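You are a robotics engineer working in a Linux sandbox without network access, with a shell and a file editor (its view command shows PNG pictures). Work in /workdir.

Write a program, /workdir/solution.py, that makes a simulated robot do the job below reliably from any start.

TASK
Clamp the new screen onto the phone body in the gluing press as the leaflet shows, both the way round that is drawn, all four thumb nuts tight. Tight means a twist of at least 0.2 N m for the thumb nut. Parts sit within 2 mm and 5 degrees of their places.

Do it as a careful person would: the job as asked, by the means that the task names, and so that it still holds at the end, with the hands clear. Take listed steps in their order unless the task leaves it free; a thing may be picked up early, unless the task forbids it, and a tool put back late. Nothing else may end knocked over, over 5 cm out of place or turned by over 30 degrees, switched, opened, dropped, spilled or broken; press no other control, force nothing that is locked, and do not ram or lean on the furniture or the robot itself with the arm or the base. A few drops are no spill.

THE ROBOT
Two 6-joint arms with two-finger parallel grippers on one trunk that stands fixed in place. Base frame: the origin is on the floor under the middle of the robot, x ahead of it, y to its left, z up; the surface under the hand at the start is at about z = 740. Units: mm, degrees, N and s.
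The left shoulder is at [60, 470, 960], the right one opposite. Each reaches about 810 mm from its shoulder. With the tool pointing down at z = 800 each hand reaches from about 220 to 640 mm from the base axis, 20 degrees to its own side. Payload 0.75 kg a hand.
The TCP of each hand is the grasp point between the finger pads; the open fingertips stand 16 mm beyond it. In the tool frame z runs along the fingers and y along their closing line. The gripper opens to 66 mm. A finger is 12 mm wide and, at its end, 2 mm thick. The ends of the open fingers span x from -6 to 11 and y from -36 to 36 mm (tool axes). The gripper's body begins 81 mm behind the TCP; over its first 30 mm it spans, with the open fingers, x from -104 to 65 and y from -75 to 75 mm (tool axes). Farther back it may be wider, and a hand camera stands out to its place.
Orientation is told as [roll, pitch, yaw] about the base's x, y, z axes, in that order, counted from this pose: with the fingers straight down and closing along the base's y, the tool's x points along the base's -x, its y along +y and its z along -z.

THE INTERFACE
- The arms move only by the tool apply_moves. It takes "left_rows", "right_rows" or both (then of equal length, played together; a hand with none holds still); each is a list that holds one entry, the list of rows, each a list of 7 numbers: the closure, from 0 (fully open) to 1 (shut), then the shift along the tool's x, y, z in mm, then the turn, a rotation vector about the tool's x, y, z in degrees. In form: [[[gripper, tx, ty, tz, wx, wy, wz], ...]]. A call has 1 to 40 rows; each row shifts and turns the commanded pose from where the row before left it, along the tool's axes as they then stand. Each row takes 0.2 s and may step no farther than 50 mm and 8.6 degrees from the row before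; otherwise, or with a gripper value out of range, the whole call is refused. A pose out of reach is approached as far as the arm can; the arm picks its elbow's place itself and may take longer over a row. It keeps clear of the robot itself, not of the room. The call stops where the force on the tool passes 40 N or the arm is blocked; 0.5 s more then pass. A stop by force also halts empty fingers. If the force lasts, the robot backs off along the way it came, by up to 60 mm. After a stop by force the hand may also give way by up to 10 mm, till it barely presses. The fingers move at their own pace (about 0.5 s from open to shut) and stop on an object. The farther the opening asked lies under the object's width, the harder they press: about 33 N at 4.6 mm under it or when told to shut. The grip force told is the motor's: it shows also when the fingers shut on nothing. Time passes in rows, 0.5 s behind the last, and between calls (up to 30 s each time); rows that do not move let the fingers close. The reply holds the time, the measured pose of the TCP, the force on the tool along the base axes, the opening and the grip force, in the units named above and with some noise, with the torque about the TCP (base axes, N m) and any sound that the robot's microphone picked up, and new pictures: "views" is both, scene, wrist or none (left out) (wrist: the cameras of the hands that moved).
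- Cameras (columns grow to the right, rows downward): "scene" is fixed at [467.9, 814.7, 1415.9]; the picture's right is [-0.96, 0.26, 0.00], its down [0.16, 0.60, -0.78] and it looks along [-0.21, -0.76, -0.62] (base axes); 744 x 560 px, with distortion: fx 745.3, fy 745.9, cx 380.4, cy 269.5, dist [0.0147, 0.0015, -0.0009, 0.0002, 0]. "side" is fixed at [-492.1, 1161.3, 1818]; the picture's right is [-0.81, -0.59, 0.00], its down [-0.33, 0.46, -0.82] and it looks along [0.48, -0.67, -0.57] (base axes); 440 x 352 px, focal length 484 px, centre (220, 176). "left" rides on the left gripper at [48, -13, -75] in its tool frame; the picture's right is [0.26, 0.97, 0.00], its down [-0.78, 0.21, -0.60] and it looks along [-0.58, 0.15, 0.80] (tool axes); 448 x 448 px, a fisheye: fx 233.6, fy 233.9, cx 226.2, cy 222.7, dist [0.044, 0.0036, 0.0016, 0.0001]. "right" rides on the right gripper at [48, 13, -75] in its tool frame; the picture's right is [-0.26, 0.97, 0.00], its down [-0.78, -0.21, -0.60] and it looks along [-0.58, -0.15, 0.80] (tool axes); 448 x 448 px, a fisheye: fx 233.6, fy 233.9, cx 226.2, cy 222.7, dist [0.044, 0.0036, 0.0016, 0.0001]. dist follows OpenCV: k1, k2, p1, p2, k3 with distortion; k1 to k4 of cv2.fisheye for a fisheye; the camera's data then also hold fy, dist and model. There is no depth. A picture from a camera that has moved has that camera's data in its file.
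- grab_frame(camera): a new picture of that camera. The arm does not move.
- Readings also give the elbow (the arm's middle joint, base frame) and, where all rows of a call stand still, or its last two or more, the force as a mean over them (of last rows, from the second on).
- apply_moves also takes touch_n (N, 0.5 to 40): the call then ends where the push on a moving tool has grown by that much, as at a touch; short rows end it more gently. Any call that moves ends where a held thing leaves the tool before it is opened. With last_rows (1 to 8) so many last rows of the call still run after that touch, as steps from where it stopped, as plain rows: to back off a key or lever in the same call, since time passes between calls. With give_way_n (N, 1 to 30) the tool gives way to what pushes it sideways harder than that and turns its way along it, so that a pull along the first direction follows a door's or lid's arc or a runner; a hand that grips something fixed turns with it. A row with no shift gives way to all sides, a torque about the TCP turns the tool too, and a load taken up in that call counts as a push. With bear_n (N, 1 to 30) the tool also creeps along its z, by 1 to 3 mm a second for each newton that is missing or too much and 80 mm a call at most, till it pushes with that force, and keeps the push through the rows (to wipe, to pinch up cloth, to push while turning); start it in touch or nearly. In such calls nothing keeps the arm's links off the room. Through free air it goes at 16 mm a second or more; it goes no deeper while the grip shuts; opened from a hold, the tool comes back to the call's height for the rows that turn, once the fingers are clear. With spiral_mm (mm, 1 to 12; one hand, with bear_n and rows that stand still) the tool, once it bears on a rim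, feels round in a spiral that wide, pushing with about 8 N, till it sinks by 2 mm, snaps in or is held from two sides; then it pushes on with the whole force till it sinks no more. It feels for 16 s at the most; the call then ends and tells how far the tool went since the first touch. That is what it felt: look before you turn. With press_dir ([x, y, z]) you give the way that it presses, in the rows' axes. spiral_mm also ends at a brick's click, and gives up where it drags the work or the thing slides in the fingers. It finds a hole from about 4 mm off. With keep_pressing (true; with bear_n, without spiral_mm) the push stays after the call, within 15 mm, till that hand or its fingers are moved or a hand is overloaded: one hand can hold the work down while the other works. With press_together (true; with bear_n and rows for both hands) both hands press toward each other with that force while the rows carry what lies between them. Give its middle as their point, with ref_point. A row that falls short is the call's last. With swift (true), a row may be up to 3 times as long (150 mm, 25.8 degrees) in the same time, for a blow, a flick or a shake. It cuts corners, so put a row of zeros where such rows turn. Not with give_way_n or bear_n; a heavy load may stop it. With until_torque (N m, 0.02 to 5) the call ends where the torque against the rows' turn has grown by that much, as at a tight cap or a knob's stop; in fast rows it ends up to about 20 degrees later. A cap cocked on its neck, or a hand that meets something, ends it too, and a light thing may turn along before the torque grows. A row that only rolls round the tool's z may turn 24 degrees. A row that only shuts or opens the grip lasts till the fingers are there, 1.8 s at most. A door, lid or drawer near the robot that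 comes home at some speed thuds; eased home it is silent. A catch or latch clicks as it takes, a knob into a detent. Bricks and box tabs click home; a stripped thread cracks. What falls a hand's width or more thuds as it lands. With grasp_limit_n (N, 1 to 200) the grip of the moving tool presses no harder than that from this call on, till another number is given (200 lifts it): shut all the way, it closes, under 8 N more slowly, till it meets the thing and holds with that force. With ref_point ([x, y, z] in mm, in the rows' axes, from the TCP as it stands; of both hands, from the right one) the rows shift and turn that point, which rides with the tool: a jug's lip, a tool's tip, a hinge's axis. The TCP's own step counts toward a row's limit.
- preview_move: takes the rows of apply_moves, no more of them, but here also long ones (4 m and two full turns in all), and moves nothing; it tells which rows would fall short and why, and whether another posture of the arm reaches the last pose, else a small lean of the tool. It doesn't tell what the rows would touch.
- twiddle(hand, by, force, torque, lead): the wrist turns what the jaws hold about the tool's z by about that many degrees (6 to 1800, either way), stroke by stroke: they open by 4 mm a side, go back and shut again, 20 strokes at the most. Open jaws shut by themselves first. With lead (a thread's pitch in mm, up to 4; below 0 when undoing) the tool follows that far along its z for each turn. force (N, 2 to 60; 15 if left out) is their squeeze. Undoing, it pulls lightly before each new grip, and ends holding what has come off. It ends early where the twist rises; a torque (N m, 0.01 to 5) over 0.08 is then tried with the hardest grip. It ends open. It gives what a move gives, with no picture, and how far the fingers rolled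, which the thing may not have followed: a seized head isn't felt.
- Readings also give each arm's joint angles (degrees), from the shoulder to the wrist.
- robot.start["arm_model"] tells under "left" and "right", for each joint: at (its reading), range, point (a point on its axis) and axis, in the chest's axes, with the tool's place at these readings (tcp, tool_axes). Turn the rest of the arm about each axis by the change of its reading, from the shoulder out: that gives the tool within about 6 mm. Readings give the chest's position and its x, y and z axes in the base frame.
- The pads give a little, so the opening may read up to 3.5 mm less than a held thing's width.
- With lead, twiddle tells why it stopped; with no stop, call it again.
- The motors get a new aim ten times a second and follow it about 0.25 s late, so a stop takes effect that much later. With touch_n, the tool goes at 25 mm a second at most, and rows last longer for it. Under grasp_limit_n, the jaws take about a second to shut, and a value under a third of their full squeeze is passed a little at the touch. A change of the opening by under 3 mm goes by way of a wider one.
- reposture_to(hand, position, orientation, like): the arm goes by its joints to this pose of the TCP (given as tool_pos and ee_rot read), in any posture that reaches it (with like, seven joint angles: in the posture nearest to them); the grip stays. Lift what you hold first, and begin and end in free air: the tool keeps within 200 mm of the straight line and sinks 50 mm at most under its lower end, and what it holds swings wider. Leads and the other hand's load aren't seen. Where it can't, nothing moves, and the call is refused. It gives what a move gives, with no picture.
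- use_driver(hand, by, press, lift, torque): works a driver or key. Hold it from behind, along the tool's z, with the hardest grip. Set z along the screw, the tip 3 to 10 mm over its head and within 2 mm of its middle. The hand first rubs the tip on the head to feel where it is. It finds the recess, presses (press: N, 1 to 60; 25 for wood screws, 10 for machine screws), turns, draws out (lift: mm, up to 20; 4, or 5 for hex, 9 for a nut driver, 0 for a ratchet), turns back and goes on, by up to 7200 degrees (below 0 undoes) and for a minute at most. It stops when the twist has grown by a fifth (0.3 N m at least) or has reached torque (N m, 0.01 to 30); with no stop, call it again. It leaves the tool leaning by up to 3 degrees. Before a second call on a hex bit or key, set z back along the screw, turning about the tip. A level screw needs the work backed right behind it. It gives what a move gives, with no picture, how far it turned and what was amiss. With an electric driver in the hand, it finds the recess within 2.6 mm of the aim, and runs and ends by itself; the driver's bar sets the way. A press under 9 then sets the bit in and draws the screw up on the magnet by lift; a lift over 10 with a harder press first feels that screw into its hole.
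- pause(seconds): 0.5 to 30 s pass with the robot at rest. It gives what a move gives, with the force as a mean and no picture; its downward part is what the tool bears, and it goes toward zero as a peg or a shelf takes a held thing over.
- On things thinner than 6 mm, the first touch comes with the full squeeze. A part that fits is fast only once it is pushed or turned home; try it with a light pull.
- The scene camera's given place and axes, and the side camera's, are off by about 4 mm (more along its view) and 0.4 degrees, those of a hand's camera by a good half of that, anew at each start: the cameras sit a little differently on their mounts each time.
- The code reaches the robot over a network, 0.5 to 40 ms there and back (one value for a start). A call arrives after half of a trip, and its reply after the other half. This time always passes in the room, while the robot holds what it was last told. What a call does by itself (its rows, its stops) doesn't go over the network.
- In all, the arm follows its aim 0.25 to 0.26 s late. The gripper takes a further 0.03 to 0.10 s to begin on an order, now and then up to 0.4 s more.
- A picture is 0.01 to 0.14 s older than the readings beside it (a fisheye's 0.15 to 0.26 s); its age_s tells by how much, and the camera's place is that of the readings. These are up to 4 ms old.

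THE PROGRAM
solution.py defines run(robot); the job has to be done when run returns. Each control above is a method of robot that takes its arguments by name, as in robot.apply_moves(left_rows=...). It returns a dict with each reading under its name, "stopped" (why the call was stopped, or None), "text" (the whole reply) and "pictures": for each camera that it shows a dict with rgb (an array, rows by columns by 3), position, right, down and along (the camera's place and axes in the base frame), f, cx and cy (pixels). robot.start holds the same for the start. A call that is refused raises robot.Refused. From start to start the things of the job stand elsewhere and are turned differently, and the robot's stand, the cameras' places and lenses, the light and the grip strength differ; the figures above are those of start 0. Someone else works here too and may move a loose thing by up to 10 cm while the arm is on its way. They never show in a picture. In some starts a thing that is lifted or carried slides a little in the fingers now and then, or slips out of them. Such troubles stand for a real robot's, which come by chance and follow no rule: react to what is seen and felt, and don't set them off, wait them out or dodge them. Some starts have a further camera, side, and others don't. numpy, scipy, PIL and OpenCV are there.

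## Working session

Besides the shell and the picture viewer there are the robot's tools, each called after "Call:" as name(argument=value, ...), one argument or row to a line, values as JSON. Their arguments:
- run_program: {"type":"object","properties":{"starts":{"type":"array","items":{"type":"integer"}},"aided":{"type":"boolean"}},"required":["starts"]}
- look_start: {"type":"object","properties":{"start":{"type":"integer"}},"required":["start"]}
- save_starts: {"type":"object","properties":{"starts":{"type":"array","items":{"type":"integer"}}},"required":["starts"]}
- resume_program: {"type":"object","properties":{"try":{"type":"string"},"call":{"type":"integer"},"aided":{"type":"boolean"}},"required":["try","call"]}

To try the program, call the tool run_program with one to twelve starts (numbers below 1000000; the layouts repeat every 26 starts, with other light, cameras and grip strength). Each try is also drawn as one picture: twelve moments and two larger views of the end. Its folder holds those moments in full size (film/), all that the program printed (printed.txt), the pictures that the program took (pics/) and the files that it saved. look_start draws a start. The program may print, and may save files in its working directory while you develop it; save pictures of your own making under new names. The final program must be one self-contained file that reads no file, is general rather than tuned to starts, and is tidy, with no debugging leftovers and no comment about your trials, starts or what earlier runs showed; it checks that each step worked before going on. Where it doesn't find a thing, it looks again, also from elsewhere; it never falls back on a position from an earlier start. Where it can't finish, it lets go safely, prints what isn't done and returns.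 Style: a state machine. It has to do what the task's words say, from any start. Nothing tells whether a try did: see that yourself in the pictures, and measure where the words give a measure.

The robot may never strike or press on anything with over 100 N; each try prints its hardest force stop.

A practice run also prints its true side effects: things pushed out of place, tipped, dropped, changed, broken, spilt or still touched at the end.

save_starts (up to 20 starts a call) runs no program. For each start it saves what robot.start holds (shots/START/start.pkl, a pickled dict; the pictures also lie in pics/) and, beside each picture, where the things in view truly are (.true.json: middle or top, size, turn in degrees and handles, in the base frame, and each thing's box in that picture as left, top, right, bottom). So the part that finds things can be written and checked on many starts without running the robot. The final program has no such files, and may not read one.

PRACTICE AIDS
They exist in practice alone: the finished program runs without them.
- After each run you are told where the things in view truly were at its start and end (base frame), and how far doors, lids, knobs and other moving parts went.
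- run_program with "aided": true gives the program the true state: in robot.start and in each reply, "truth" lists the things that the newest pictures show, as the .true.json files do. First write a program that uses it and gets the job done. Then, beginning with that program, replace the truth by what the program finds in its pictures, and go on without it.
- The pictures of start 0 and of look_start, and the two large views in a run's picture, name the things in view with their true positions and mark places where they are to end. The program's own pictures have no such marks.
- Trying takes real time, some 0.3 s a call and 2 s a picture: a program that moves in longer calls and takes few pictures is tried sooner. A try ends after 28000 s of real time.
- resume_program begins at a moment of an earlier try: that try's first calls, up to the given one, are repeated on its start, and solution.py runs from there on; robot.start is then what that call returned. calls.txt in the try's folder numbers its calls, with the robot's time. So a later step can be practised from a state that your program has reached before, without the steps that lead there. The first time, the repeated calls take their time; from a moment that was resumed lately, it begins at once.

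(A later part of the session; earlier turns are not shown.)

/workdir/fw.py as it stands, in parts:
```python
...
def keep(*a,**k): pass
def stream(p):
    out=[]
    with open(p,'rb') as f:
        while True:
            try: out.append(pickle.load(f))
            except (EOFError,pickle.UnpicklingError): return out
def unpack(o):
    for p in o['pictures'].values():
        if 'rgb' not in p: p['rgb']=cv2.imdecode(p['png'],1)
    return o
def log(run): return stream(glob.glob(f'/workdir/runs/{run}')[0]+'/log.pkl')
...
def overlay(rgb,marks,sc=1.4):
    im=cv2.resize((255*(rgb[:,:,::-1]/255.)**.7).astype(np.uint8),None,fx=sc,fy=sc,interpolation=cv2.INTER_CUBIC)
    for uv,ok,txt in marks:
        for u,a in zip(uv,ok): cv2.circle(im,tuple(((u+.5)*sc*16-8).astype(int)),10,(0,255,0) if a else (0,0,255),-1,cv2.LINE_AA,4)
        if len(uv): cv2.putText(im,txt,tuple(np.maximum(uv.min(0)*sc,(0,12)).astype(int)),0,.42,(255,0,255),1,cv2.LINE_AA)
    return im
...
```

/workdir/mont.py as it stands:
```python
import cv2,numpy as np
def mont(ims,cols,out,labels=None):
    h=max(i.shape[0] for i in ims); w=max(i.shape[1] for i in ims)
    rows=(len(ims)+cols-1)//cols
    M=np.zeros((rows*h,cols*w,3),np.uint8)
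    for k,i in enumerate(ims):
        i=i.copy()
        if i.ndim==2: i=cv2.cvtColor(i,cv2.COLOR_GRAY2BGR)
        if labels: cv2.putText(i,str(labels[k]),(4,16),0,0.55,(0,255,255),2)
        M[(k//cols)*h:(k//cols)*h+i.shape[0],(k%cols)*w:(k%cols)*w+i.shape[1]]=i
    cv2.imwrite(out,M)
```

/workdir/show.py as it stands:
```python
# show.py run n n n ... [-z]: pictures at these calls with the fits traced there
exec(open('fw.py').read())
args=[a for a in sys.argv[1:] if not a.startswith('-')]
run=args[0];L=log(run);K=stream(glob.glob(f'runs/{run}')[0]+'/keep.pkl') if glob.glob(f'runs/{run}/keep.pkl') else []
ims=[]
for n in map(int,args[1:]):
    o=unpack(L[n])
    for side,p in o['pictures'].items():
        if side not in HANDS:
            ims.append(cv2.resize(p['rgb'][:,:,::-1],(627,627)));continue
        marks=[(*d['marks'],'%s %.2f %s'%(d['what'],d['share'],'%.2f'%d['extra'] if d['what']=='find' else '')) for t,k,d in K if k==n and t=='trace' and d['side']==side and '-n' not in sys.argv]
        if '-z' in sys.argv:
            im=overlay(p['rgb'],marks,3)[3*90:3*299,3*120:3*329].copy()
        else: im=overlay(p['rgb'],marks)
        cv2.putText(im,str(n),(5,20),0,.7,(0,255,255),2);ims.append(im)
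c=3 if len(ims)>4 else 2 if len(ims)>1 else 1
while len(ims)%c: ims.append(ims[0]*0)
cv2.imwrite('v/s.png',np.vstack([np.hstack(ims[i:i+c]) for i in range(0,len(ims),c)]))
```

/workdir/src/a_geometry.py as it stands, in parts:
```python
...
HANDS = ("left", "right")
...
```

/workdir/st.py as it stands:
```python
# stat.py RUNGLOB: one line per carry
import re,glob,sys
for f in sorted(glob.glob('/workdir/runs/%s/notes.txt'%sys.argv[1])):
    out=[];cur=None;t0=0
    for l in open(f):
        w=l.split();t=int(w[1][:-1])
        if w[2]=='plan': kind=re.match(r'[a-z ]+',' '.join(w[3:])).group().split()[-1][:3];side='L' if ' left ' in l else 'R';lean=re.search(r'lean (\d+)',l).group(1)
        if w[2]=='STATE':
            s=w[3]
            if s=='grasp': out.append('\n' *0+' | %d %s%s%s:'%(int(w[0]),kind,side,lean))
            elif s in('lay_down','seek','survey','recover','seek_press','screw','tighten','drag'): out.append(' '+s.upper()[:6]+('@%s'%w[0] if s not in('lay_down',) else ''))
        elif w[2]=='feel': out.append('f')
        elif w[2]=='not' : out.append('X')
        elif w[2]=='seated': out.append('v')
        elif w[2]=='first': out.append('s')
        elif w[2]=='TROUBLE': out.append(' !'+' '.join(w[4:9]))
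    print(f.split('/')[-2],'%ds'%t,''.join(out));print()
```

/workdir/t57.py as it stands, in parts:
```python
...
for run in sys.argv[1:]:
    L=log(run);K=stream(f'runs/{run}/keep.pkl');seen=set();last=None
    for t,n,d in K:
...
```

Call:
run_program(
  starts=[24,3,16,0,1,2,4,5,12,20,9,7],
  aided=true,
)

```text
start 24: the program ran to its end; ended at 765 s after 413 calls; force stops 0; side effects: none; picture: runs/018_start24/film.png
truly, at the start (base frame, mm): press base middle [431.0, 118.0, 767.0], turned -90.0 degrees; corner block middle [269.0, -52.0, 753.0], turned 66.0 degrees; nylon washer middle [285.0, -119.0, 755.0], turned -90.0 degrees; corner block middle [272.0, -167.0, 753.0], turned 89.0 degrees; nylon washer middle [351.0, -119.0, 755.0], turned -90.0 degrees; corner block middle [346.0, -72.0, 753.0], turned 85.0 degrees; nylon washer middle [417.0, -120.0, 755.0], turned -90.0 degrees; corner block middle [459.0, -80.0, 753.0], turned -168.0 degrees; nylon washer middle [483.0, -120.0, 755.0], turned -90.0 degrees; silicone pad middle [305.0, 369.0, 755.0], turned 4.0 degrees; silicone pad middle [458.0, 379.0, 755.0], turned 4.0 degrees; phone body middle [465.0, 290.0, 757.0], turned -176.0 degrees; new screen middle [311.0, 279.0, 754.0], turned -176.0 degrees; pressure plate middle [270.0, 92.0, 756.0], turned -88.0 degrees; thumb nut middle [333.0, -188.0, 750.0], turned 153.0 degrees; thumb nut middle [659.0, -161.0, 747.0], turned 78.0 degrees
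truly, at the end (base frame, mm): press base middle [431.0, 118.0, 767.0], turned -90.0 degrees; corner block middle [460.0, 180.0, 762.0], turned 0.0 degrees; nylon washer middle [398.0, 209.0, 785.0], turned -68.0 degrees; corner block middle [459.0, 56.0, 762.0], turned -91.0 degrees; nylon washer middle [465.0, 209.0, 785.0], turned -7.0 degrees; corner block middle [403.0, 180.0, 762.0], turned 90.0 degrees; nylon washer middle [397.0, 25.0, 785.0], turned -101.0 degrees; corner block middle [402.0, 55.0, 762.0], turned 180.0 degrees; nylon washer middle [466.0, 27.0, 793.0], turned -62.0 degrees; silicone pad middle [430.0, 118.0, 772.0], turned -90.0 degrees; silicone pad middle [431.0, 118.0, 756.0], turned -90.0 degrees; phone body middle [431.0, 118.0, 763.0], turned -91.0 degrees; new screen middle [431.0, 118.0, 768.0], turned -90.0 degrees; pressure plate middle [432.0, 117.0, 791.0], turned -91.0 degrees; thumb nut middle [332.0, -188.0, 750.0], turned 154.0 degrees; thumb nut middle [659.0, -161.0, 747.0], turned 78.0 degrees
Not done: 1 x washer
Not done: 4 x thumb nut
cpu 221 s

start 3: the program ran to its end; ended at 1653 s after 923 calls; force stops 0; side effects: none; picture: runs/018_start3/film.png
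truly, at the start (base frame, mm): press base middle [465.0, 22.0, 767.0], turned -87.0 degrees; corner block middle [286.0, -277.0, 753.0], turned 137.0 degrees; nylon washer middle [281.0, -212.0, 755.0], turned -90.0 degrees; corner block middle [441.0, -303.0, 748.0], turned -27.0 degrees; nylon washer middle [347.0, -212.0, 755.0], turned -90.0 degrees; corner block middle [359.0, -300.0, 748.0], turned 57.0 degrees; nylon washer middle [413.0, -212.0, 755.0], turned -90.0 degrees; corner block middle [426.0, -128.0, 753.0], turned -29.0 degrees; nylon washer middle [479.0, -212.0, 755.0], turned -90.0 degrees; silicone pad middle [308.0, 275.0, 755.0], turned 0.0 degrees; silicone pad middle [462.0, 275.0, 755.0], turned 0.0 degrees; phone body middle [462.0, 185.0, 757.0], turned -180.0 degrees; new screen middle [308.0, 185.0, 754.0], turned -180.0 degrees; pressure plate middle [267.0, 12.0, 756.0], turned -88.0 degrees; thumb nut middle [617.0, -313.0, 747.0], turned -114.0 degrees; thumb nut middle [552.0, -288.0, 747.0], turned 148.0 degrees
truly, at the end (base frame, mm): press base middle [457.0, 24.0, 767.0], turned -89.0 degrees; corner block middle [427.0, 85.0, 762.0], turned 91.0 degrees; nylon washer middle [489.0, 117.0, 785.0], turned -68.0 degrees; corner block middle [484.0, 87.0, 762.0], turned 1.0 degrees; nylon washer middle [421.0, 115.0, 785.0], turned -21.0 degrees; corner block middle [430.0, -39.0, 762.0], turned -179.0 degrees; nylon washer middle [425.0, -69.0, 785.0], turned -70.0 degrees; corner block middle [487.0, -38.0, 762.0], turned -89.0 degrees; nylon washer middle [492.0, -68.0, 785.0], turned -66.0 degrees; silicone pad middle [456.0, 24.0, 772.0], turned 91.0 degrees; silicone pad middle [458.0, 23.0, 756.0], turned -89.0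 degrees; phone body middle [457.0, 23.0, 763.0], turned -88.0 degrees; new screen middle [456.0, 25.0, 768.0], turned -89.0 degrees; pressure plate middle [457.0, 24.0, 791.0], turned -89.0 degrees; thumb nut middle [489.0, 116.0, 794.0], turned 16.0 degrees; thumb nut middle [421.0, 115.0, 794.0], turned 116.0 degrees
105 259s TROUBLE the corner block is not where it was
109 274s TROUBLE the corner block is not where it was
cpu 243 s

start 16: the program ran to its end; ended at 1025 s after 524 calls; force stops 0; side effects: none; picture: runs/018_start16/film.png
truly, at the start (base frame, mm): press base middle [457.0, 18.0, 767.0], turned -93.0 degrees; corner block middle [296.0, -162.0, 753.0], turned 115.0 degrees; nylon washer middle [281.0, -212.0, 755.0], turned -90.0 degrees; corner block middle [359.0, -146.0, 753.0], turned -4.0 degrees; nylon washer middle [347.0, -212.0, 755.0], turned -90.0 degrees; corner block middle [410.0, -131.0, 753.0], turned 39.0 degrees; nylon washer middle [413.0, -212.0, 755.0], turned -90.0 degrees; corner block middle [482.0, -260.0, 753.0], turned -86.0 degrees; nylon washer middle [479.0, -212.0, 755.0], turned -90.0 degrees; silicone pad middle [309.0, 272.0, 755.0], turned -1.0 degrees; silicone pad middle [463.0, 271.0, 755.0], turned -1.0 degrees; phone body middle [462.0, 181.0, 757.0], turned 179.0 degrees; new screen middle [308.0, 182.0, 754.0], turned 179.0 degrees; pressure plate middle [300.0, 4.0, 756.0], turned -85.0 degrees; thumb nut middle [376.0, -298.0, 747.0], turned -6.0 degrees; thumb nut middle [565.0, -248.0, 747.0], turned 5.0 degrees
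truly, at the end (base frame, mm): press base middle [457.0, 18.0, 767.0], turned -93.0 degrees; corner block middle [425.0, -43.0, 762.0], turned 177.0 degrees; nylon washer middle [282.0, -212.0, 755.0], turned -90.0 degrees; corner block middle [431.0, 82.0, 762.0], turned 87.0 degrees; nylon washer middle [348.0, -212.0, 755.0], turned -90.0 degrees; corner block middle [488.0, 79.0, 762.0], turned -3.0 degrees; nylon washer middle [414.0, -212.0, 755.0], turned -90.0 degrees; corner block middle [482.0, -46.0, 763.0], turned -93.0 degrees; nylon washer middle [480.0, -212.0, 755.0], turned -90.0 degrees; silicone pad middle [457.0, 19.0, 772.0], turned 87.0 degrees; silicone pad middle [456.0, 19.0, 756.0], turned -93.0 degrees; phone body middle [456.0, 17.0, 763.0], turned -93.0 degrees; new screen middle [458.0, 18.0, 768.0], turned -93.0 degrees; pressure plate middle [297.0, -4.0, 756.0], turned -86.0 degrees; thumb nut middle [376.0, -298.0, 747.0], turned -6.0 degrees; thumb nut middle [565.0, -248.0, 747.0], turned 5.0 degrees
160 305s TROUBLE the left arm was stopped: stopped in row 20 (left hand): the held thing left the tool; the commanded pose is now the measured one
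Not done: 1 x pressure plate
Not done: 4 x washer
Not done: 4 x thumb nut
cpu 273 s

start 0: the program ran to its end; ended at 1668 s after 847 calls; force stops 0; side effects: none; picture: runs/018_start0/film.png
truly, at the start (base frame, mm): press base middle [470.0, 66.0, 767.0], turned -87.0 degrees; corner block middle [552.0, -234.0, 748.0], turned -60.0 degrees; nylon washer middle [281.0, -162.0, 755.0], turned -90.0 degrees; corner block middle [430.0, -111.0, 753.0], turned -127.0 degrees; nylon washer middle [347.0, -162.0, 755.0], turned -90.0 degrees; corner block middle [273.0, -104.0, 753.0], turned -167.0 degrees; nylon washer middle [413.0, -162.0, 755.0], turned -90.0 degrees; corner block middle [370.0, -69.0, 752.0], turned 93.0 degrees; nylon washer middle [479.0, -162.0, 755.0], turned -90.0 degrees; silicone pad middle [287.0, 328.0, 755.0], turned 3.0 degrees; silicone pad middle [441.0, 335.0, 755.0], turned 3.0 degrees; phone body middle [445.0, 245.0, 757.0], turned -177.0 degrees; new screen middle [291.0, 238.0, 754.0], turned -177.0 degrees; pressure plate middle [288.0, 75.0, 756.0], turned -78.0 degrees; thumb nut middle [471.0, -260.0, 747.0], turned -70.0 degrees; thumb nut middle [432.0, -209.0, 752.0], turned 49.0 degrees
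truly, at the end (base frame, mm): press base middle [463.0, 68.0, 767.0], turned -85.0 degrees; corner block middle [497.0, 9.0, 762.0], turned -85.0 degrees; nylon washer middle [421.0, 157.0, 785.0], turned -64.0 degrees; corner block middle [441.0, 4.0, 762.0], turned -175.0 degrees; nylon washer middle [488.0, 163.0, 785.0], turned -62.0 degrees; corner block middle [486.0, 133.0, 762.0], turned 5.0 degrees; nylon washer middle [438.0, -26.0, 785.0], turned -19.0 degrees; corner block middle [429.0, 128.0, 762.0], turned 95.0 degrees; nylon washer middle [505.0, -20.0, 785.0], turned -72.0 degrees; silicone pad middle [464.0, 67.0, 772.0], turned -85.0 degrees; silicone pad middle [463.0, 69.0, 756.0], turned -85.0 degrees; phone body middle [463.0, 68.0, 763.0], turned -84.0 degrees; new screen middle [463.0, 69.0, 768.0], turned -85.0 degrees; pressure plate middle [463.0, 69.0, 791.0], turned -84.0 degrees; thumb nut middle [421.0, 157.0, 794.0], turned -171.0 degrees; thumb nut middle [438.0, -26.0, 794.0], turned -113.0 degrees
722 1292s TROUBLE the thumb nut is not in the fingers
723 1293s TROUBLE the right arm was stopped: stopped in row 1 (right hand): the held thing left the tool; the commanded pose is now the measured one
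814 1479s TROUBLE the thumb nut is out of reach
844 1658s TROUBLE the thumb nut is out of reach
Not done: 4 x thumb nut
cpu 389 s

start 1: the program ran to its end; ended at 440 s after 107 calls; force stops 0; side effects: none; picture: runs/018_start1/film.png
truly, at the start (base frame, mm): press base middle [492.0, 5.0, 767.0], turned -92.0 degrees; corner block middle [473.0, -303.0, 748.0], turned -109.0 degrees; nylon washer middle [331.0, -212.0, 755.0], turned -90.0 degrees; corner block middle [546.0, -289.0, 748.0], turned -149.0 degrees; nylon washer middle [397.0, -212.0, 755.0], turned -90.0 degrees; corner block middle [394.0, -253.0, 753.0], turned -108.0 degrees; nylon washer middle [463.0, -212.0, 755.0], turned -90.0 degrees; corner block middle [640.0, -278.0, 748.0], turned 129.0 degrees; nylon washer middle [529.0, -212.0, 755.0], turned -90.0 degrees; silicone pad middle [357.0, 284.0, 755.0], turned 0.0 degrees; silicone pad middle [511.0, 284.0, 755.0], turned 0.0 degrees; phone body middle [511.0, 194.0, 757.0], turned 180.0 degrees; new screen middle [357.0, 194.0, 754.0], turned 180.0 degrees; pressure plate middle [330.0, 0.0, 756.0], turned -85.0 degrees; thumb nut middle [306.0, -304.0, 747.0], turned -117.0 degrees; thumb nut middle [318.0, -256.0, 752.0], turned -178.0 degrees
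truly, at the end (base frame, mm): press base middle [492.0, 5.0, 767.0], turned -92.0 degrees; corner block middle [466.0, 68.0, 762.0], turned 88.0 degrees; nylon washer middle [331.0, -212.0, 755.0], turned -90.0 degrees; corner block middle [462.0, -56.0, 762.0], turned 178.0 degrees; nylon washer middle [397.0, -212.0, 755.0], turned -90.0 degrees; corner block middle [517.0, -57.0, 762.0], turned -92.0 degrees; nylon washer middle [463.0, -212.0, 755.0], turned -90.0 degrees; corner block middle [640.0, -278.0, 748.0], turned 129.0 degrees; nylon washer middle [529.0, -212.0, 755.0], turned -90.0 degrees; silicone pad middle [357.0, 284.0, 755.0], turned 0.0 degrees; silicone pad middle [511.0, 284.0, 755.0], turned 0.0 degrees; phone body middle [511.0, 194.0, 757.0], turned 180.0 degrees; new screen middle [357.0, 194.0, 754.0], turned 180.0 degrees; pressure plate middle [330.0, 0.0, 756.0], turned -85.0 degrees; thumb nut middle [306.0, -304.0, 747.0], turned -117.0 degrees; thumb nut middle [318.0, -256.0, 752.0], turned -178.0 degrees
Not done: 1 x corner block
Not done: 1 x silicone pad
Not done: 1 x phone body
Not done: 1 x screen
Not done: 1 x silicone pad
Not done: 1 x pressure plate
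Not done: 4 x washer
Not done: 4 x thumb nut
cpu 269 s

start 2: the program ran to its end; ended at 1522 s after 924 calls; force stops 0; side effects: none; picture: runs/018_start2/film.png
truly, at the start (base frame, mm): press base middle [490.0, 118.0, 767.0], turned -97.0 degrees; corner block middle [292.0, -166.0, 753.0], turned -11.0 degrees; nylon washer middle [331.0, -112.0, 755.0], turned -90.0 degrees; corner block middle [421.0, -52.0, 753.0], turned 173.0 degrees; nylon washer middle [397.0, -112.0, 755.0], turned -90.0 degrees; corner block middle [362.0, -32.0, 753.0], turned -9.0 degrees; nylon washer middle [463.0, -112.0, 755.0], turned -90.0 degrees; corner block middle [557.0, -31.0, 753.0], turned -16.0 degrees; nylon washer middle [529.0, -112.0, 755.0], turned -90.0 degrees; silicone pad middle [338.0, 379.0, 755.0], turned 1.0 degrees; silicone pad middle [492.0, 381.0, 755.0], turned 1.0 degrees; phone body middle [493.0, 291.0, 757.0], turned -179.0 degrees; new screen middle [339.0, 289.0, 754.0], turned -179.0 degrees; pressure plate middle [333.0, 123.0, 756.0], turned -87.0 degrees; thumb nut middle [446.0, -154.0, 752.0], turned 13.0 degrees; thumb nut middle [498.0, -207.0, 747.0], turned -95.0 degrees
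truly, at the end (base frame, mm): press base middle [483.0, 119.0, 767.0], turned -96.0 degrees; corner block middle [448.0, 61.0, 762.0], turned 174.0 degrees; nylon washer middle [460.0, 214.0, 785.0], turned -48.0 degrees; corner block middle [519.0, 178.0, 762.0], turned -6.0 degrees; nylon washer middle [527.0, 207.0, 785.0], turned 64.0 degrees; corner block middle [504.0, 54.0, 762.0], turned -96.0 degrees; nylon washer middle [440.0, 32.0, 785.0], turned -55.0 degrees; corner block middle [462.0, 185.0, 762.0], turned 84.0 degrees; nylon washer middle [507.0, 25.0, 785.0], turned -16.0 degrees; silicone pad middle [484.0, 120.0, 772.0], turned -97.0 degrees; silicone pad middle [484.0, 119.0, 756.0], turned -96.0 degrees; phone body middle [483.0, 119.0, 763.0], turned -96.0 degrees; new screen middle [482.0, 120.0, 768.0], turned -96.0 degrees; pressure plate middle [484.0, 120.0, 791.0], turned -97.0 degrees; thumb nut middle [527.0, 207.0, 794.0], turned -14.0 degrees; thumb nut middle [439.0, 32.0, 794.0], turned -12.0 degrees
cpu 182 s

start 4: the program ran to its end; ended at 709 s after 278 calls; force stops 0; side effects: none; picture: runs/018_start4/film.png
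truly, at the start (base frame, mm): press base middle [500.0, 18.0, 767.0], turned -72.0 degrees; corner block middle [309.0, -254.0, 753.0], turned 26.0 degrees; nylon washer middle [331.0, -212.0, 755.0], turned -90.0 degrees; corner block middle [451.0, -153.0, 753.0], turned 160.0 degrees; nylon washer middle [397.0, -212.0, 755.0], turned -90.0 degrees; corner block middle [618.0, -307.0, 748.0], turned -62.0 degrees; nylon washer middle [463.0, -212.0, 755.0], turned -90.0 degrees; corner block middle [631.0, -247.0, 748.0], turned 178.0 degrees; nylon washer middle [529.0, -212.0, 755.0], turned -90.0 degrees; silicone pad middle [358.0, 275.0, 755.0], turned 0.0 degrees; silicone pad middle [512.0, 275.0, 755.0], turned 0.0 degrees; phone body middle [512.0, 185.0, 757.0], turned -180.0 degrees; new screen middle [358.0, 185.0, 754.0], turned -180.0 degrees; pressure plate middle [334.0, 31.0, 756.0], turned -92.0 degrees; thumb nut middle [379.0, -257.0, 752.0], turned 90.0 degrees; thumb nut middle [474.0, -291.0, 747.0], turned -58.0 degrees
truly, at the end (base frame, mm): press base middle [500.0, 18.0, 767.0], turned -72.0 degrees; corner block middle [508.0, 86.0, 762.0], turned 18.0 degrees; nylon washer middle [331.0, -212.0, 755.0], turned -90.0 degrees; corner block middle [492.0, -50.0, 762.0], turned -162.0 degrees; nylon washer middle [397.0, -212.0, 755.0], turned -90.0 degrees; corner block middle [546.0, -33.0, 762.0], turned -72.0 degrees; nylon washer middle [463.0, -212.0, 755.0], turned -90.0 degrees; corner block middle [454.0, 69.0, 762.0], turned 108.0 degrees; nylon washer middle [529.0, -212.0, 755.0], turned -90.0 degrees; silicone pad middle [502.0, 16.0, 773.0], turned -72.0 degrees; silicone pad middle [501.0, 18.0, 756.0], turned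 -72.0 degrees; phone body middle [501.0, 17.0, 763.0], turned -72.0 degrees; new screen middle [500.0, 18.0, 768.0], turned -72.0 degrees; pressure plate middle [334.0, 31.0, 756.0], turned -92.0 degrees; thumb nut middle [379.0, -257.0, 752.0], turned 90.0 degrees; thumb nut middle [474.0, -291.0, 747.0], turned -58.0 degrees
Not done: 1 x silicone pad
Not done: 1 x pressure plate
Not done: 4 x washer
Not done: 4 x thumb nut
cpu 289 s

start 5: the program ran to its end; ended at 1637 s after 1045 calls; force stops 0; side effects: none; picture: runs/018_start5/film.png
truly, at the start (base frame, mm): press base middle [523.0, 61.0, 767.0], turned -88.0 degrees; corner block middle [367.0, -205.0, 753.0], turned -93.0 degrees; nylon washer middle [331.0, -162.0, 755.0], turned -90.0 degrees; corner block middle [383.0, -93.0, 753.0], turned 20.0 degrees; nylon washer middle [397.0, -162.0, 755.0], turned -90.0 degrees; corner block middle [618.0, -222.0, 748.0], turned -100.0 degrees; nylon washer middle [463.0, -162.0, 755.0], turned -90.0 degrees; corner block middle [530.0, -99.0, 753.0], turned 180.0 degrees; nylon washer middle [529.0, -162.0, 755.0], turned -90.0 degrees; silicone pad middle [341.0, 315.0, 755.0], turned 3.0 degrees; silicone pad middle [495.0, 323.0, 755.0], turned 3.0 degrees; phone body middle [500.0, 233.0, 757.0], turned -177.0 degrees; new screen middle [346.0, 225.0, 754.0], turned -177.0 degrees; pressure plate middle [372.0, 61.0, 756.0], turned -99.0 degrees; thumb nut middle [303.0, -233.0, 747.0], turned -168.0 degrees; thumb nut middle [669.0, -214.0, 747.0], turned 42.0 degrees
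truly, at the end (base frame, mm): press base middle [513.0, 61.0, 767.0], turned -91.0 degrees; corner block middle [485.0, 124.0, 762.0], turned 89.0 degrees; nylon washer middle [548.0, 152.0, 785.0], turned -19.0 degrees; corner block middle [542.0, 123.0, 762.0], turned -1.0 degrees; nylon washer middle [480.0, 153.0, 785.0], turned -39.0 degrees; corner block middle [540.0, -2.0, 762.0], turned -91.0 degrees; nylon washer middle [478.0, -31.0, 785.0], turned -63.0 degrees; corner block middle [484.0, -1.0, 762.0], turned 179.0 degrees; nylon washer middle [546.0, -32.0, 785.0], turned -83.0 degrees; silicone pad middle [514.0, 60.0, 772.0], turned 89.0 degrees; silicone pad middle [512.0, 62.0, 756.0], turned -91.0 degrees; phone body middle [512.0, 60.0, 763.0], turned -90.0 degrees; new screen middle [513.0, 62.0, 768.0], turned -91.0 degrees; pressure plate middle [512.0, 60.0, 791.0], turned -91.0 degrees; thumb nut middle [480.0, 154.0, 794.0], turned 38.0 degrees; thumb nut middle [546.0, -31.0, 794.0], turned 110.0 degrees
cpu 180 s

start 12: the program ran to its end; ended at 832 s after 451 calls; force stops 0; side effects: pr washer3 on the floor; picture: runs/018_start12/film.png
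truly, at the start (base frame, mm): press base middle [484.0, -29.0, 767.0], turned -89.0 degrees; corner block middle [300.0, -207.0, 753.0], turned 22.0 degrees; nylon washer middle [323.0, -284.0, 755.0], turned -80.0 degrees; corner block middle [427.0, -180.0, 753.0], turned -84.0 degrees; nylon washer middle [388.0, -272.0, 755.0], turned -80.0 degrees; corner block middle [601.0, -352.0, 748.0], turned 142.0 degrees; nylon washer middle [453.0, -261.0, 755.0], turned -80.0 degrees; corner block middle [317.0, -330.0, 753.0], turned 147.0 degrees; nylon washer middle [518.0, -250.0, 755.0], turned -80.0 degrees; silicone pad middle [358.0, 225.0, 755.0], turned 0.0 degrees; silicone pad middle [512.0, 225.0, 755.0], turned 0.0 degrees; phone body middle [512.0, 135.0, 757.0], turned -180.0 degrees; new screen middle [358.0, 135.0, 754.0], turned -180.0 degrees; pressure plate middle [343.0, -19.0, 756.0], turned -93.0 degrees; thumb nut middle [573.0, -189.0, 747.0], turned -173.0 degrees; thumb nut middle [473.0, -328.0, 750.0], turned 26.0 degrees
truly, at the end (base frame, mm): press base middle [484.0, -29.0, 767.0], turned -89.0 degrees; corner block middle [514.0, -90.0, 762.0], turned -89.0 degrees; nylon washer middle [519.0, -120.0, 785.0], turned -64.0 degrees; corner block middle [510.0, 34.0, 762.0], turned 2.0 degrees; nylon washer middle [452.0, -122.0, 785.0], turned -34.0 degrees; corner block middle [457.0, -92.0, 762.0], turned -178.0 degrees; nylon washer middle [447.0, 62.0, 785.0], turned -2.0 degrees; corner block middle [453.0, 33.0, 762.0], turned 91.0 degrees; nylon washer middle [75.0, -328.0, 2.0], turned -7.0 degrees; silicone pad middle [484.0, -30.0, 756.0], turned 91.0 degrees; silicone pad middle [484.0, -28.0, 772.0], turned -88.0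 degrees; phone body middle [484.0, -30.0, 763.0], turned -88.0 degrees; new screen middle [483.0, -29.0, 768.0], turned -89.0 degrees; pressure plate middle [483.0, -29.0, 791.0], turned -89.0 degrees; thumb nut middle [573.0, -189.0, 747.0], turned -173.0 degrees; thumb nut middle [473.0, -328.0, 750.0], turned 26.0 degrees
368 575s TROUBLE the right arm was stopped: stopped in row 2 (right hand): the held thing left the tool; the commanded pose is now the measured one
Not done: 1 x washer
Not done: 4 x thumb nut
cpu 252 s

start 20: the program ran to its end; ended at 632 s after 253 calls; force stops 0; side effects: none; picture: runs/018_start20/film.png
truly, at the start (base frame, mm): press base middle [492.0, -36.0, 767.0], turned -89.0 degrees; corner block middle [385.0, -311.0, 753.0], turned 172.0 degrees; nylon washer middle [331.0, -262.0, 755.0], turned -90.0 degrees; corner block middle [537.0, -354.0, 748.0], turned 163.0 degrees; nylon washer middle [397.0, -262.0, 755.0], turned -90.0 degrees; corner block middle [298.0, -182.0, 753.0], turned 0.0 degrees; nylon washer middle [463.0, -262.0, 755.0], turned -90.0 degrees; corner block middle [412.0, -185.0, 753.0], turned -93.0 degrees; nylon washer middle [529.0, -262.0, 755.0], turned -90.0 degrees; silicone pad middle [366.0, 225.0, 755.0], turned -3.0 degrees; silicone pad middle [520.0, 218.0, 755.0], turned -3.0 degrees; phone body middle [515.0, 129.0, 757.0], turned 177.0 degrees; new screen middle [362.0, 135.0, 754.0], turned 177.0 degrees; pressure plate middle [323.0, -34.0, 756.0], turned -91.0 degrees; thumb nut middle [336.0, -302.0, 752.0], turned -118.0 degrees; thumb nut middle [451.0, -349.0, 747.0], turned 44.0 degrees
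truly, at the end (base frame, mm): press base middle [492.0, -36.0, 767.0], turned -89.0 degrees; corner block middle [462.0, 26.0, 762.0], turned 91.0 degrees; nylon washer middle [331.0, -262.0, 755.0], turned -90.0 degrees; corner block middle [465.0, -99.0, 762.0], turned -179.0 degrees; nylon washer middle [397.0, -262.0, 755.0], turned -90.0 degrees; corner block middle [519.0, 27.0, 762.0], turned 1.0 degrees; nylon washer middle [463.0, -262.0, 755.0], turned -90.0 degrees; corner block middle [522.0, -98.0, 762.0], turned -89.0 degrees; nylon washer middle [529.0, -262.0, 755.0], turned -90.0 degrees; silicone pad middle [493.0, -38.0, 772.0], turned 91.0 degrees; silicone pad middle [493.0, -37.0, 756.0], turned -89.0 degrees; phone body middle [493.0, -36.0, 763.0], turned -89.0 degrees; new screen middle [493.0, -37.0, 768.0], turned -89.0 degrees; pressure plate middle [323.0, -34.0, 756.0], turned -91.0 degrees; thumb nut middle [336.0, -302.0, 752.0], turned -118.0 degrees; thumb nut middle [451.0, -349.0, 747.0], turned 44.0 degrees
144 300s TROUBLE the left arm was stopped: stopped in row 2 (left hand): the held thing left the tool; the commanded pose is now the measured one
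179 355s TROUBLE the left arm was stopped: stopped in row 14 (left hand): the held thing left the tool; the commanded pose is now the measured one
Not done: 1 x silicone pad
Not done: 1 x pressure plate
Not done: 4 x washer
Not done: 4 x thumb nut
cpu 266 s

start 9: the program ran to its end; ended at 559 s after 229 calls; force stops 0; side effects: none; picture: runs/018_start9/film.png
truly, at the start (base frame, mm): press base middle [523.0, 175.0, 767.0], turned -94.0 degrees; corner block middle [309.0, -7.0, 753.0], turned 129.0 degrees; nylon washer middle [331.0, -62.0, 755.0], turned -90.0 degrees; corner block middle [382.0, -19.0, 753.0], turned 46.0 degrees; nylon washer middle [397.0, -62.0, 755.0], turned -90.0 degrees; corner block middle [465.0, -1.0, 753.0], turned 90.0 degrees; nylon washer middle [463.0, -62.0, 755.0], turned -90.0 degrees; corner block middle [541.0, 10.0, 753.0], turned -95.0 degrees; nylon washer middle [529.0, -62.0, 755.0], turned -90.0 degrees; silicone pad middle [356.0, 426.0, 755.0], turned 0.0 degrees; silicone pad middle [510.0, 426.0, 755.0], turned 0.0 degrees; phone body middle [511.0, 336.0, 757.0], turned -180.0 degrees; new screen middle [357.0, 336.0, 754.0], turned -180.0 degrees; pressure plate middle [348.0, 158.0, 756.0], turned -104.0 degrees; thumb nut middle [330.0, -147.0, 747.0], turned 68.0 degrees; thumb nut middle [504.0, -155.0, 747.0], turned -90.0 degrees
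truly, at the end (base frame, mm): press base middle [523.0, 175.0, 767.0], turned -94.0 degrees; corner block middle [548.0, 111.0, 762.0], turned -94.0 degrees; nylon washer middle [331.0, -62.0, 755.0], turned -90.0 degrees; corner block middle [556.0, 235.0, 762.0], turned -4.0 degrees; nylon washer middle [397.0, -62.0, 755.0], turned -90.0 degrees; corner block middle [499.0, 239.0, 762.0], turned 86.0 degrees; nylon washer middle [463.0, -62.0, 755.0], turned -90.0 degrees; corner block middle [491.0, 115.0, 762.0], turned 176.0 degrees; nylon washer middle [529.0, -62.0, 755.0], turned -90.0 degrees; silicone pad middle [513.0, 190.0, 773.0], turned -90.0 degrees; silicone pad middle [524.0, 175.0, 756.0], turned -94.0 degrees; phone body middle [524.0, 175.0, 763.0], turned -94.0 degrees; new screen middle [523.0, 175.0, 768.0], turned -94.0 degrees; pressure plate middle [348.0, 158.0, 756.0], turned -104.0 degrees; thumb nut middle [330.0, -147.0, 747.0], turned 68.0 degrees; thumb nut middle [504.0, -155.0, 747.0], turned -90.0 degrees
195 363s TROUBLE the left arm was stopped: stopped in row 18 (left hand): the held thing left the tool; the commanded pose is now the measured one
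Not done: 1 x silicone pad
Not done: 1 x pressure plate
Not done: 4 x washer
Not done: 4 x thumb nut
cpu 223 s

start 7: the program ran to its end; ended at 1431 s after 806 calls; force stops 0; side effects: none; picture: runs/018_start7/film.png
truly, at the start (base frame, mm): press base middle [508.0, 125.0, 767.0], turned -84.0 degrees; corner block middle [478.0, -210.0, 748.0], turned -171.0 degrees; nylon washer middle [331.0, -112.0, 755.0], turned -90.0 degrees; corner block middle [338.0, -46.0, 753.0], turned -27.0 degrees; nylon washer middle [397.0, -112.0, 755.0], turned -90.0 degrees; corner block middle [575.0, -144.0, 752.0], turned -4.0 degrees; nylon washer middle [463.0, -112.0, 755.0], turned -90.0 degrees; corner block middle [654.0, -217.0, 748.0], turned -37.0 degrees; nylon washer middle [529.0, -112.0, 755.0], turned -90.0 degrees; silicone pad middle [339.0, 377.0, 755.0], turned 2.0 degrees; silicone pad middle [493.0, 382.0, 755.0], turned 2.0 degrees; phone body middle [496.0, 292.0, 757.0], turned -178.0 degrees; new screen middle [342.0, 287.0, 754.0], turned -178.0 degrees; pressure plate middle [351.0, 98.0, 756.0], turned -92.0 degrees; thumb nut middle [407.0, -70.0, 752.0], turned 30.0 degrees; thumb nut middle [316.0, -201.0, 747.0], turned -135.0 degrees
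truly, at the end (base frame, mm): press base middle [500.0, 126.0, 767.0], turned -85.0 degrees; corner block middle [477.0, 61.0, 762.0], turned -175.0 degrees; nylon washer middle [527.0, 220.0, 785.0], turned -48.0 degrees; corner block middle [523.0, 190.0, 762.0], turned 5.0 degrees; nylon washer middle [542.0, 37.0, 785.0], turned -63.0 degrees; corner block middle [466.0, 186.0, 762.0], turned 95.0 degrees; nylon washer middle [474.0, 31.0, 785.0], turned -43.0 degrees; corner block middle [534.0, 66.0, 762.0], turned -85.0 degrees; nylon washer middle [459.0, 215.0, 785.0], turned -1.0 degrees; silicone pad middle [500.0, 126.0, 772.0], turned -85.0 degrees; silicone pad middle [501.0, 125.0, 756.0], turned -85.0 degrees; phone body middle [499.0, 127.0, 763.0], turned -85.0 degrees; new screen middle [501.0, 126.0, 768.0], turned -85.0 degrees; pressure plate middle [501.0, 125.0, 791.0], turned -85.0 degrees; thumb nut middle [526.0, 220.0, 794.0], turned -112.0 degrees; thumb nut middle [458.0, 215.0, 794.0], turned 75.0 degrees
Not done: 4 x thumb nut
cpu 273 s
```

```bash
cd /workdir; python st.py '018*'
```

```text
018_start0 1661s  SURVEY@2 | 12 bloR7:fv | 46 bloL7:fffv | 73 bloL7:fv | 101 bloR0: LAY_DO | 120 bloL21:v | 145 padL0:v | 167 bodL0:v | 190 scrL0:v SEEK@219 | 221 scrL0:Xv SEEK@269 | 271 scrL0:v SEEK@303 | 305 scrL0:v SEEK@329 SURVEY@330 SURVEY@338 | 349 scrL0:v | 370 padL0:v | 394 plaL0:v | 419 wasR0: LAY_DO | 444 wasL0:v | 467 wasR0:v | 494 wasR14:v | 512 wasL21: LAY_DO | 533 wasL0:v | 560 nutR0:sv SCREW@586 | 624 nutR0: LAY_DO | 645 nutL0:sv SCREW@668 | 715 nutR0: !thumb nut is not in RECOVE@722 !right arm was stopped: stopped RECOVE@723 SEEK@727 | 729 nutR0: LAY_DO | 747 nutL0:sv SCREW@770 !thumb nut is out of RECOVE@814 SURVEY@816 SURVEY@825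 SURVEY@834 !thumb nut is out of RECOVE@844 SURVEY@846

018_start1 432s  SURVEY@2 | 12 bloR0:v | 35 bloR7:v | 58 bloR27:v SURVEY@79 SURVEY@88 SURVEY@97 SURVEY@106

018_start12 826s  SURVEY@2 | 12 bloR0:v | 37 bloR0:v | 61 bloR14:v | 83 bloR0: LAY_DO | 107 bloL14:v | 131 padL21:v | 151 bodL0: LAY_DO | 177 bodL21:v | 209 scrL21:v | 230 padL21: LAY_DO | 249 padL21: SEEK_P@271 LAY_DO | 283 padL21:v | 307 plaR14:fv | 332 wasR0:v | 354 wasR0: !right arm was stopped: stopped RECOVE@368 SEEK@372 SEEK@376 | 380 wasR0:v | 405 wasR21:v SURVEY@423 SURVEY@432 SURVEY@441 SURVEY@450

018_start16 1021s  SURVEY@2 | 12 bloR0:v | 35 bloR7:v | 60 bloR21:v | 88 bloR0: LAY_DO | 108 bloL0:v | 129 padL7:v | 152 bodL7: !left arm was stopped: stopped RECOVE@160 SEEK@164 | 167 bodR7:v | 192 scrL7:v | 217 padL7:v | 236 plaL7: SEEK_P@247 LAY_DO | 260 plaL7: SEEK_P@268 LAY_DO | 280 plaL7: SEEK_P@290 LAY_DO | 304 plaL7: SEEK_P@312 LAY_DO | 325 plaL7: SEEK_P@335 LAY_DO | 348 plaL7: SEEK_P@370 LAY_DO | 383 plaL7: SEEK_P@391 LAY_DO | 403 plaL7: SEEK_P@411 LAY_DO | 422 plaL7: SEEK_P@436 LAY_DO | 448 plaL7: SEEK_P@455 LAY_DO | 467 plaL7: SEEK_P@474 LAY_DO | 487 plaL7: SEEK_P@512 LAY_DO

018_start2 1516s  SURVEY@2 | 13 bloL14:fv | 38 bloL14:v | 59 bloR21:v | 81 bloR27: LAY_DO | 100 bloL0:fv | 129 padL0:v | 152 bodL0:v | 182 scrL0:v | 201 padL7:v | 223 plaL0:v | 242 wasR14:v | 264 wasL14:ffv | 296 wasL21:v | 327 wasR21: LAY_DO | 344 wasL14:v | 373 nutR14:sv SCREW@394 | 446 nutR0: LAY_DO | 463 nutL0:sv SCREW@484 | 535 nutR0: LAY_DO | 554 nutL0:sv SCREW@578 | 619 nutR27:sv SCREW@639 TIGHTE@735 TIGHTE@774 TIGHTE@791 TIGHTE@816 TIGHTE@832 TIGHTE@846 TIGHTE@869 TIGHTE@905

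018_start20 625s  SURVEY@2 | 12 bloR0:v | 35 bloR0:v | 56 bloR14:v | 77 bloL27:v | 96 padL27:ffffXv | 136 bodL0: LAY_DO !left arm was stopped: stopped RECOVE@144 SEEK@148 | 150 bodL27:v | 171 scrL27: !left arm was stopped: stopped RECOVE@179 SEEK@183 | 185 scrL33:v | 203 padL27:v SEEK@223 SURVEY@226 SURVEY@234 SURVEY@243 SURVEY@252

018_start24 757s  SURVEY@2 | 13 bloL0:v | 36 bloL7:v | 62 bloR14:fv | 87 bloR0: LAY_DO | 112 bloL0:v | 136 padL0: SEEK_P@146 SEEK_P@148v | 164 bodL0:v | 186 scrL0:v | 206 padL7:v | 227 plaL0:v | 255 wasR7:v | 286 wasL14:fv | 312 wasR14:v SEEK@339 | 343 wasR14: LAY_DO | 361 wasL0:fv SURVEY@386 SURVEY@394 SURVEY@403 SURVEY@412

018_start3 1644s  SURVEY@2 | 12 bloR0:fv | 37 bloR14:v | 57 bloR0: LAY_DO | 84 bloL0:v SEEK@102 | 104 bloR7: !corner block is not where RECOVE@105 | 108 bloR27: !corner block is not where RECOVE@109 | 112 bloR0: LAY_DO | 131 bloL0:v | 156 padL7:v | 177 bodL7:fv | 203 scrL7:v | 227 padL7:v | 259 plaL7:v | 282 wasR0: LAY_DO | 299 wasL0:v | 328 wasR0: LAY_DO | 347 wasL0:v | 374 wasR0:v | 393 wasR7: SEEK_P@408 SEEK_P@410v | 426 nutR0:sv SCREW@462 | 503 nutR7: SEEK_P@510sXsXsX LAY_DO | 547 nutL0:sv SCREW@569 | 609 nutR7:sv SCREW@629 | 684 nutR21: LAY_DO | 700 nutL0:sv SCREW@724 TIGHTE@763 TIGHTE@792 TIGHTE@810 TIGHTE@829 TIGHTE@854 TIGHTE@874 TIGHTE@896 TIGHTE@907

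018_start4 700s  SURVEY@2 | 12 bloR7:fv | 35 bloR0: LAY_DO | 54 bloL0:fv | 77 bloR14: LAY_DO | 100 bloL0:fv | 129 bloR27:v | 154 padL14: SEEK_P@162v | 180 bodL14:v | 201 scrL14:v | 220 padL14: SEEK_P@230v SEEK@244 SURVEY@247 SURVEY@255 SURVEY@264 SEEK@274 SURVEY@277

018_start5 1632s  SURVEY@2 | 13 bloL14:v | 32 bloR21:v | 54 bloR0: LAY_DO | 73 bloL0:ffv | 99 bloR27:v | 124 padL14:v | 147 bodL14:v | 172 scrL14:v | 195 padL14:v | 215 plaL14:v | 240 wasR7:v | 261 wasR21:v | 282 wasR0: LAY_DO | 311 wasL0:v | 335 wasL27: LAY_DO | 354 wasL7:v SEEK@384 | 386 nutR7:sv SCREW@406 | 522 nutR21:sv SCREW@544 | 675 nutR0: LAY_DO | 696 nutL0:sv SCREW@724 | 764 nutR0: LAY_DO | 789 nutL0:sv SCREW@814 TIGHTE@857 TIGHTE@896 TIGHTE@920 TIGHTE@938 TIGHTE@965 TIGHTE@977 TIGHTE@1000 TIGHTE@1019

018_start7 1425s  SURVEY@2 | 13 bloL0:v | 36 bloR0: LAY_DO | 67 bloL0:v | 96 bloR21: LAY_DO | 114 bloL0:v | 143 bloR39: LAY_DO | 160 bloL14:v | 182 padL0:fv | 209 bodL0:v | 232 scrL0:v | 251 padL7:v | 272 plaL0:v | 301 wasL14:v | 322 wasR21: LAY_DO | 340 wasL0:v | 365 wasR21: LAY_DO | 384 wasL7:v | 414 wasL27: LAY_DO | 440 wasL21:fffv | 466 nutL14:sv SCREW@485 | 540 nutR21:sv SCREW@561 | 673 nutR0: LAY_DO | 691 nutL0:sv SCREW@722 SURVEY@779 SURVEY@787 SURVEY@796 SURVEY@805

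018_start9 550s  SURVEY@2 | 13 bloL0:v | 36 bloL7:v | 60 bloL14:v | 91 bloL27:fv | 115 padL0: SEEK_P@124v | 140 bodL0:v | 164 scrL0:v | 186 padL7: !left arm was stopped: stopped RECOVE@195 SEEK@199 SURVEY@202 SURVEY@210 SURVEY@219 SURVEY@228
```

```bash
cd /workdir && for x in 16:247 24:146 4:162 4:230 9:124 12:271 3:408 3:510; do s=${x%:*}; n=${x#*:}; echo "== $s"; awk -v n=$n '$1>=n && $1<=n+5' runs/018_start$s/notes.txt | grep -E "follow|STATE" | cut -c1-110 | head -8; done; python show.py 018_start16 247 248 249 250
```

```text
== 16
247 446s    follow press 0.37 68 [-0.46 -1.04 -0.42 -0.1   0.06  0.14]
247 446s STATE seek_press
248 451s    follow press 0.49 52 [ 0.32 -6.98 -0.12 -0.1  -0.02 -0.14]
249 456s    follow press 0.46 66 [-0.11 -1.94 -1.16 -0.31 -0.    0.05]
250 461s    follow press 0.37 35 [ 1.07 -7.51 -0.79 -0.2  -0.08 -1.71]
250 461s STATE lay_down
== 24
146 274s    follow press 0.50 59 [ 0.13 -0.15  0.33 -0.02 -0.09  0.06]
146 274s STATE seek_press
147 280s    follow press 0.88 35 [-0.3  -0.24  0.12 -0.02  0.08 -0.09]
147 280s STATE insert
148 284s    follow press 0.49 60 [ 0.07  0.11  0.23 -0.   -0.11  0.19]
148 284s STATE seek_press
149 290s    follow press 0.73 40 [ 0.28  0.06 -0.46 -0.06 -0.05 -0.1 ]
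149 290s STATE insert
== 4
162 307s    follow press 0.43 42 [ 0.46 -0.72 -2.76 -0.15 -0.5   0.27]
162 307s STATE seek_press
163 312s    follow press 0.12 4 [-15.43  -4.12  -0.01  -0.     0.05  -1.29]
164 316s    follow press 0.93 62 [-0.76 -0.93 -0.78 -0.18  0.14  0.15]
164 316s STATE insert
165 320s    follow press 1.00 47 [ 0.07  0.13 -0.07  0.   -0.08 -0.16]
166 322s    follow press 0.97 65 [ 0.11 -0.11 -0.06 -0.04 -0.08 -0.04]
== 4
230 430s    follow press 0.43 44 [ 0.45 -1.56 -1.43 -0.25 -0.44 -0.12]
230 430s STATE seek_press
231 435s    follow press 0.20 4 [-0.03 -3.85 -0.2  -0.06  0.04 -1.8 ]
232 439s    follow press 0.97 67 [-1.44 -1.39 -1.16 -0.18  0.31 -0.18]
232 439s STATE insert
233 443s    follow press 1.00 47 [ 0.71 -1.17  0.07 -0.02 -0.04 -0.59]
234 445s    follow press 0.77 75 [ 0.19 -0.25 -0.38  0.02 -0.04  0.06]
== 9
124 255s    follow press 0.54 68 [ 0.2   0.24 -0.42  0.05 -0.04  0.13]
124 255s STATE seek_press
125 260s    follow press 0.90 35 [-0.65 -0.65 -0.41 -0.13  0.11 -0.06]
125 260s STATE insert
126 265s    follow press 0.82 87 [ 0.16 -0.67 -1.64 -0.14  0.24 -0.29]
127 266s    follow press 0.95 127 [-0.04  0.54  1.22 -0.01 -0.34  0.25]
== 12
271 439s    follow press 0.51 49 [ 0.1  -0.02 -1.03 -0.02 -0.19 -0.13]
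271 439s STATE seek_press
272 445s    follow press 0.94 44 [-0.2  -0.85 -0.74 -0.19  0.09 -0.2 ]
272 445s STATE insert
272 445s STATE lay_down
== 3
408 682s    follow press 0.48 64 [ 0.22  1.12  0.96  0.03 -0.18 -0.76]
408 682s STATE seek_press
409 686s    follow press 0.92 164 [ 1.11 -0.31 -0.41 -0.07 -0.11 -0.39]
409 686s STATE insert
410 690s    follow press 0.48 62 [ 0.07  0.44  0.98 -0.02 -0.1  -0.49]
410 690s STATE seek_press
411 694s    follow press 0.89 156 [ 0.47 -0.2  -0.31 -0.03 -0.11 -0.04]
411 694s STATE insert
== 3
510 884s    follow press 0.54 119 [0.55 0.92 0.77 0.26 0.12 0.1 ]
510 884s STATE seek_press
511 891s    follow press 0.90 135 [ 1.14 -1.5  -0.99 -0.25 -0.24  0.12]
511 891s STATE insert
512 897s    follow press 0.55 124 [ 0.07  1.3   1.08  0.24  0.23 -0.01]
513 899s    follow press 0.54 107 [ 0.23  0.25 -0.37  0.08 -0.08 -0.04]
```

View /workdir/v/s.png

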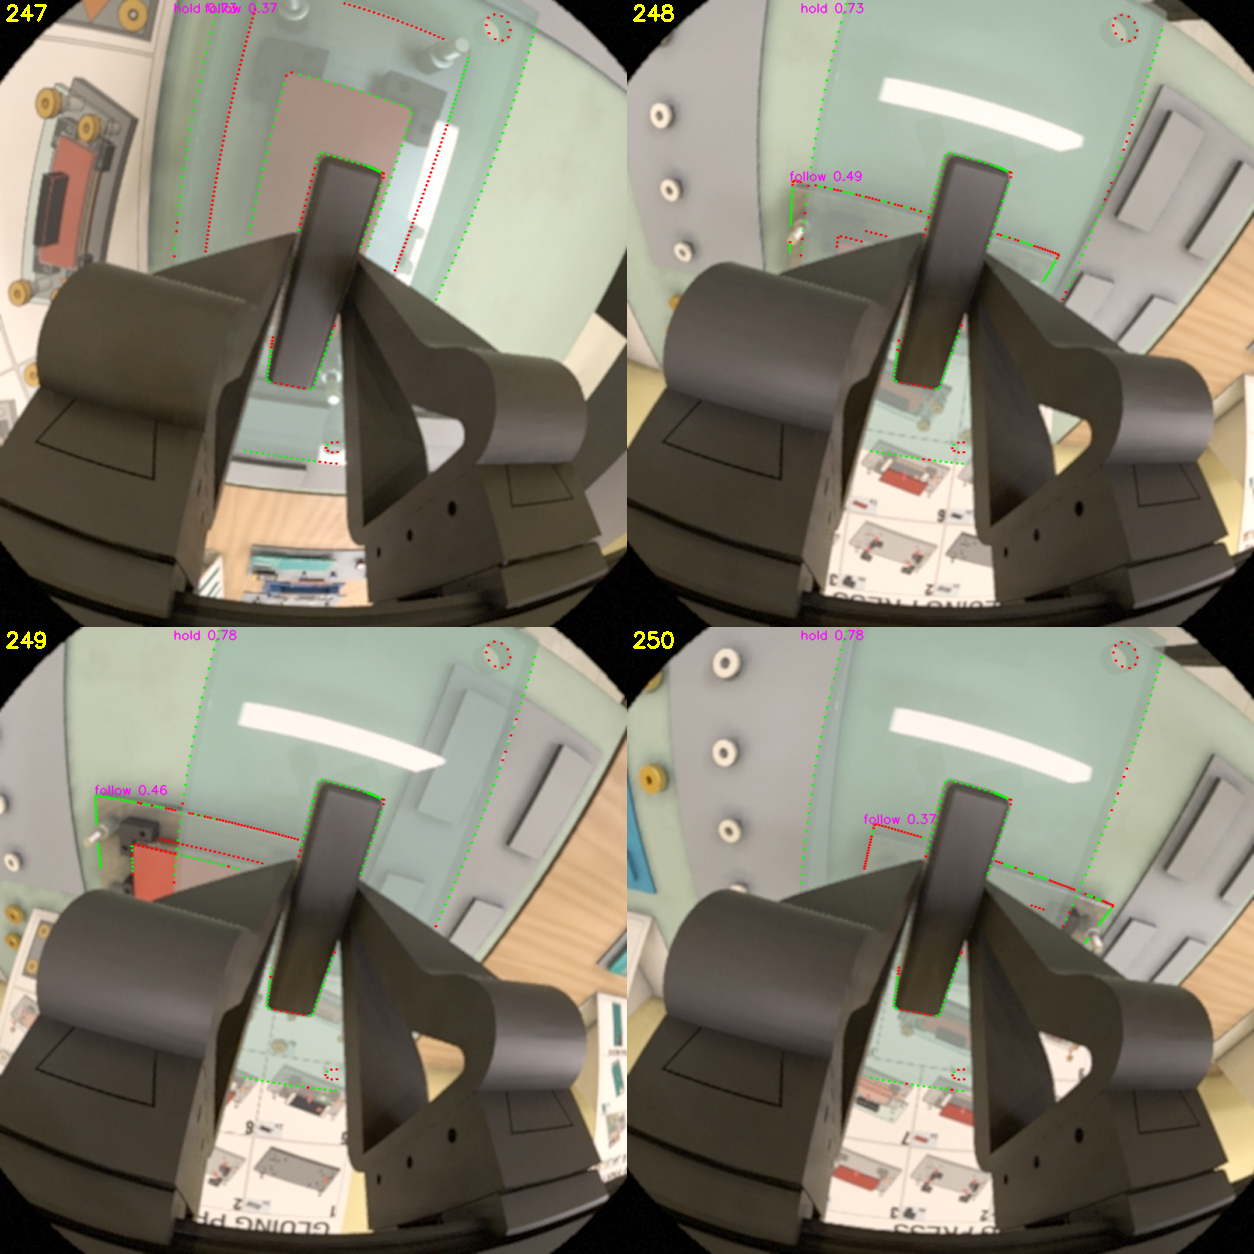

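```bash
cd /workdir && cat > show2.py <<'EOF'
# show2.py run:n[z] ...: pictures of several runs, smaller
exec(open('fw.py').read())
ims=[];C={}
for a in sys.argv[1:]:
    run,n=a.split(':');z='z' in n;nom='n' in n;n=int(n.strip('zn'))
    if '_' not in run: run=sorted(glob.glob('runs/*_start'+run))[-1][5:]
    if run not in C: C[run]=log(run),stream(f'runs/{run}/keep.pkl')
    L,K=C[run];o=unpack(L[n])
    for side,p in o['pictures'].items():
        if side not in HANDS: continue
        marks=[(*d['marks'],'%s %.2f %s'%(d['what'],d['share'],'%.2f'%d['extra'] if d['what']=='find' else '')) for t,k,d in K if k==n and t=='trace' and d['side']==side and not nom]
        im=overlay(p['rgb'],marks,2.5)[225:225+500,310:310+500].copy() if z else overlay(p['rgb'],marks,500/448)[:500,:500].copy()
        cv2.putText(im,a,(5,490),0,.7,(0,255,255),2);ims.append(im)
c=3 if len(ims)>4 or len(ims)==3 else 2 if len(ims)>1 else 1
while len(ims)%c: ims.append(ims[0]*0)
cv2.imwrite('v/s.png',np.vstack([np.hstack(ims[i:i+c]) for i in range(0,len(ims),c)]))
EOF
python show2.py 24:146 4:162 12:271 3:408 3:510 9:124
```

```text
(no output)
```

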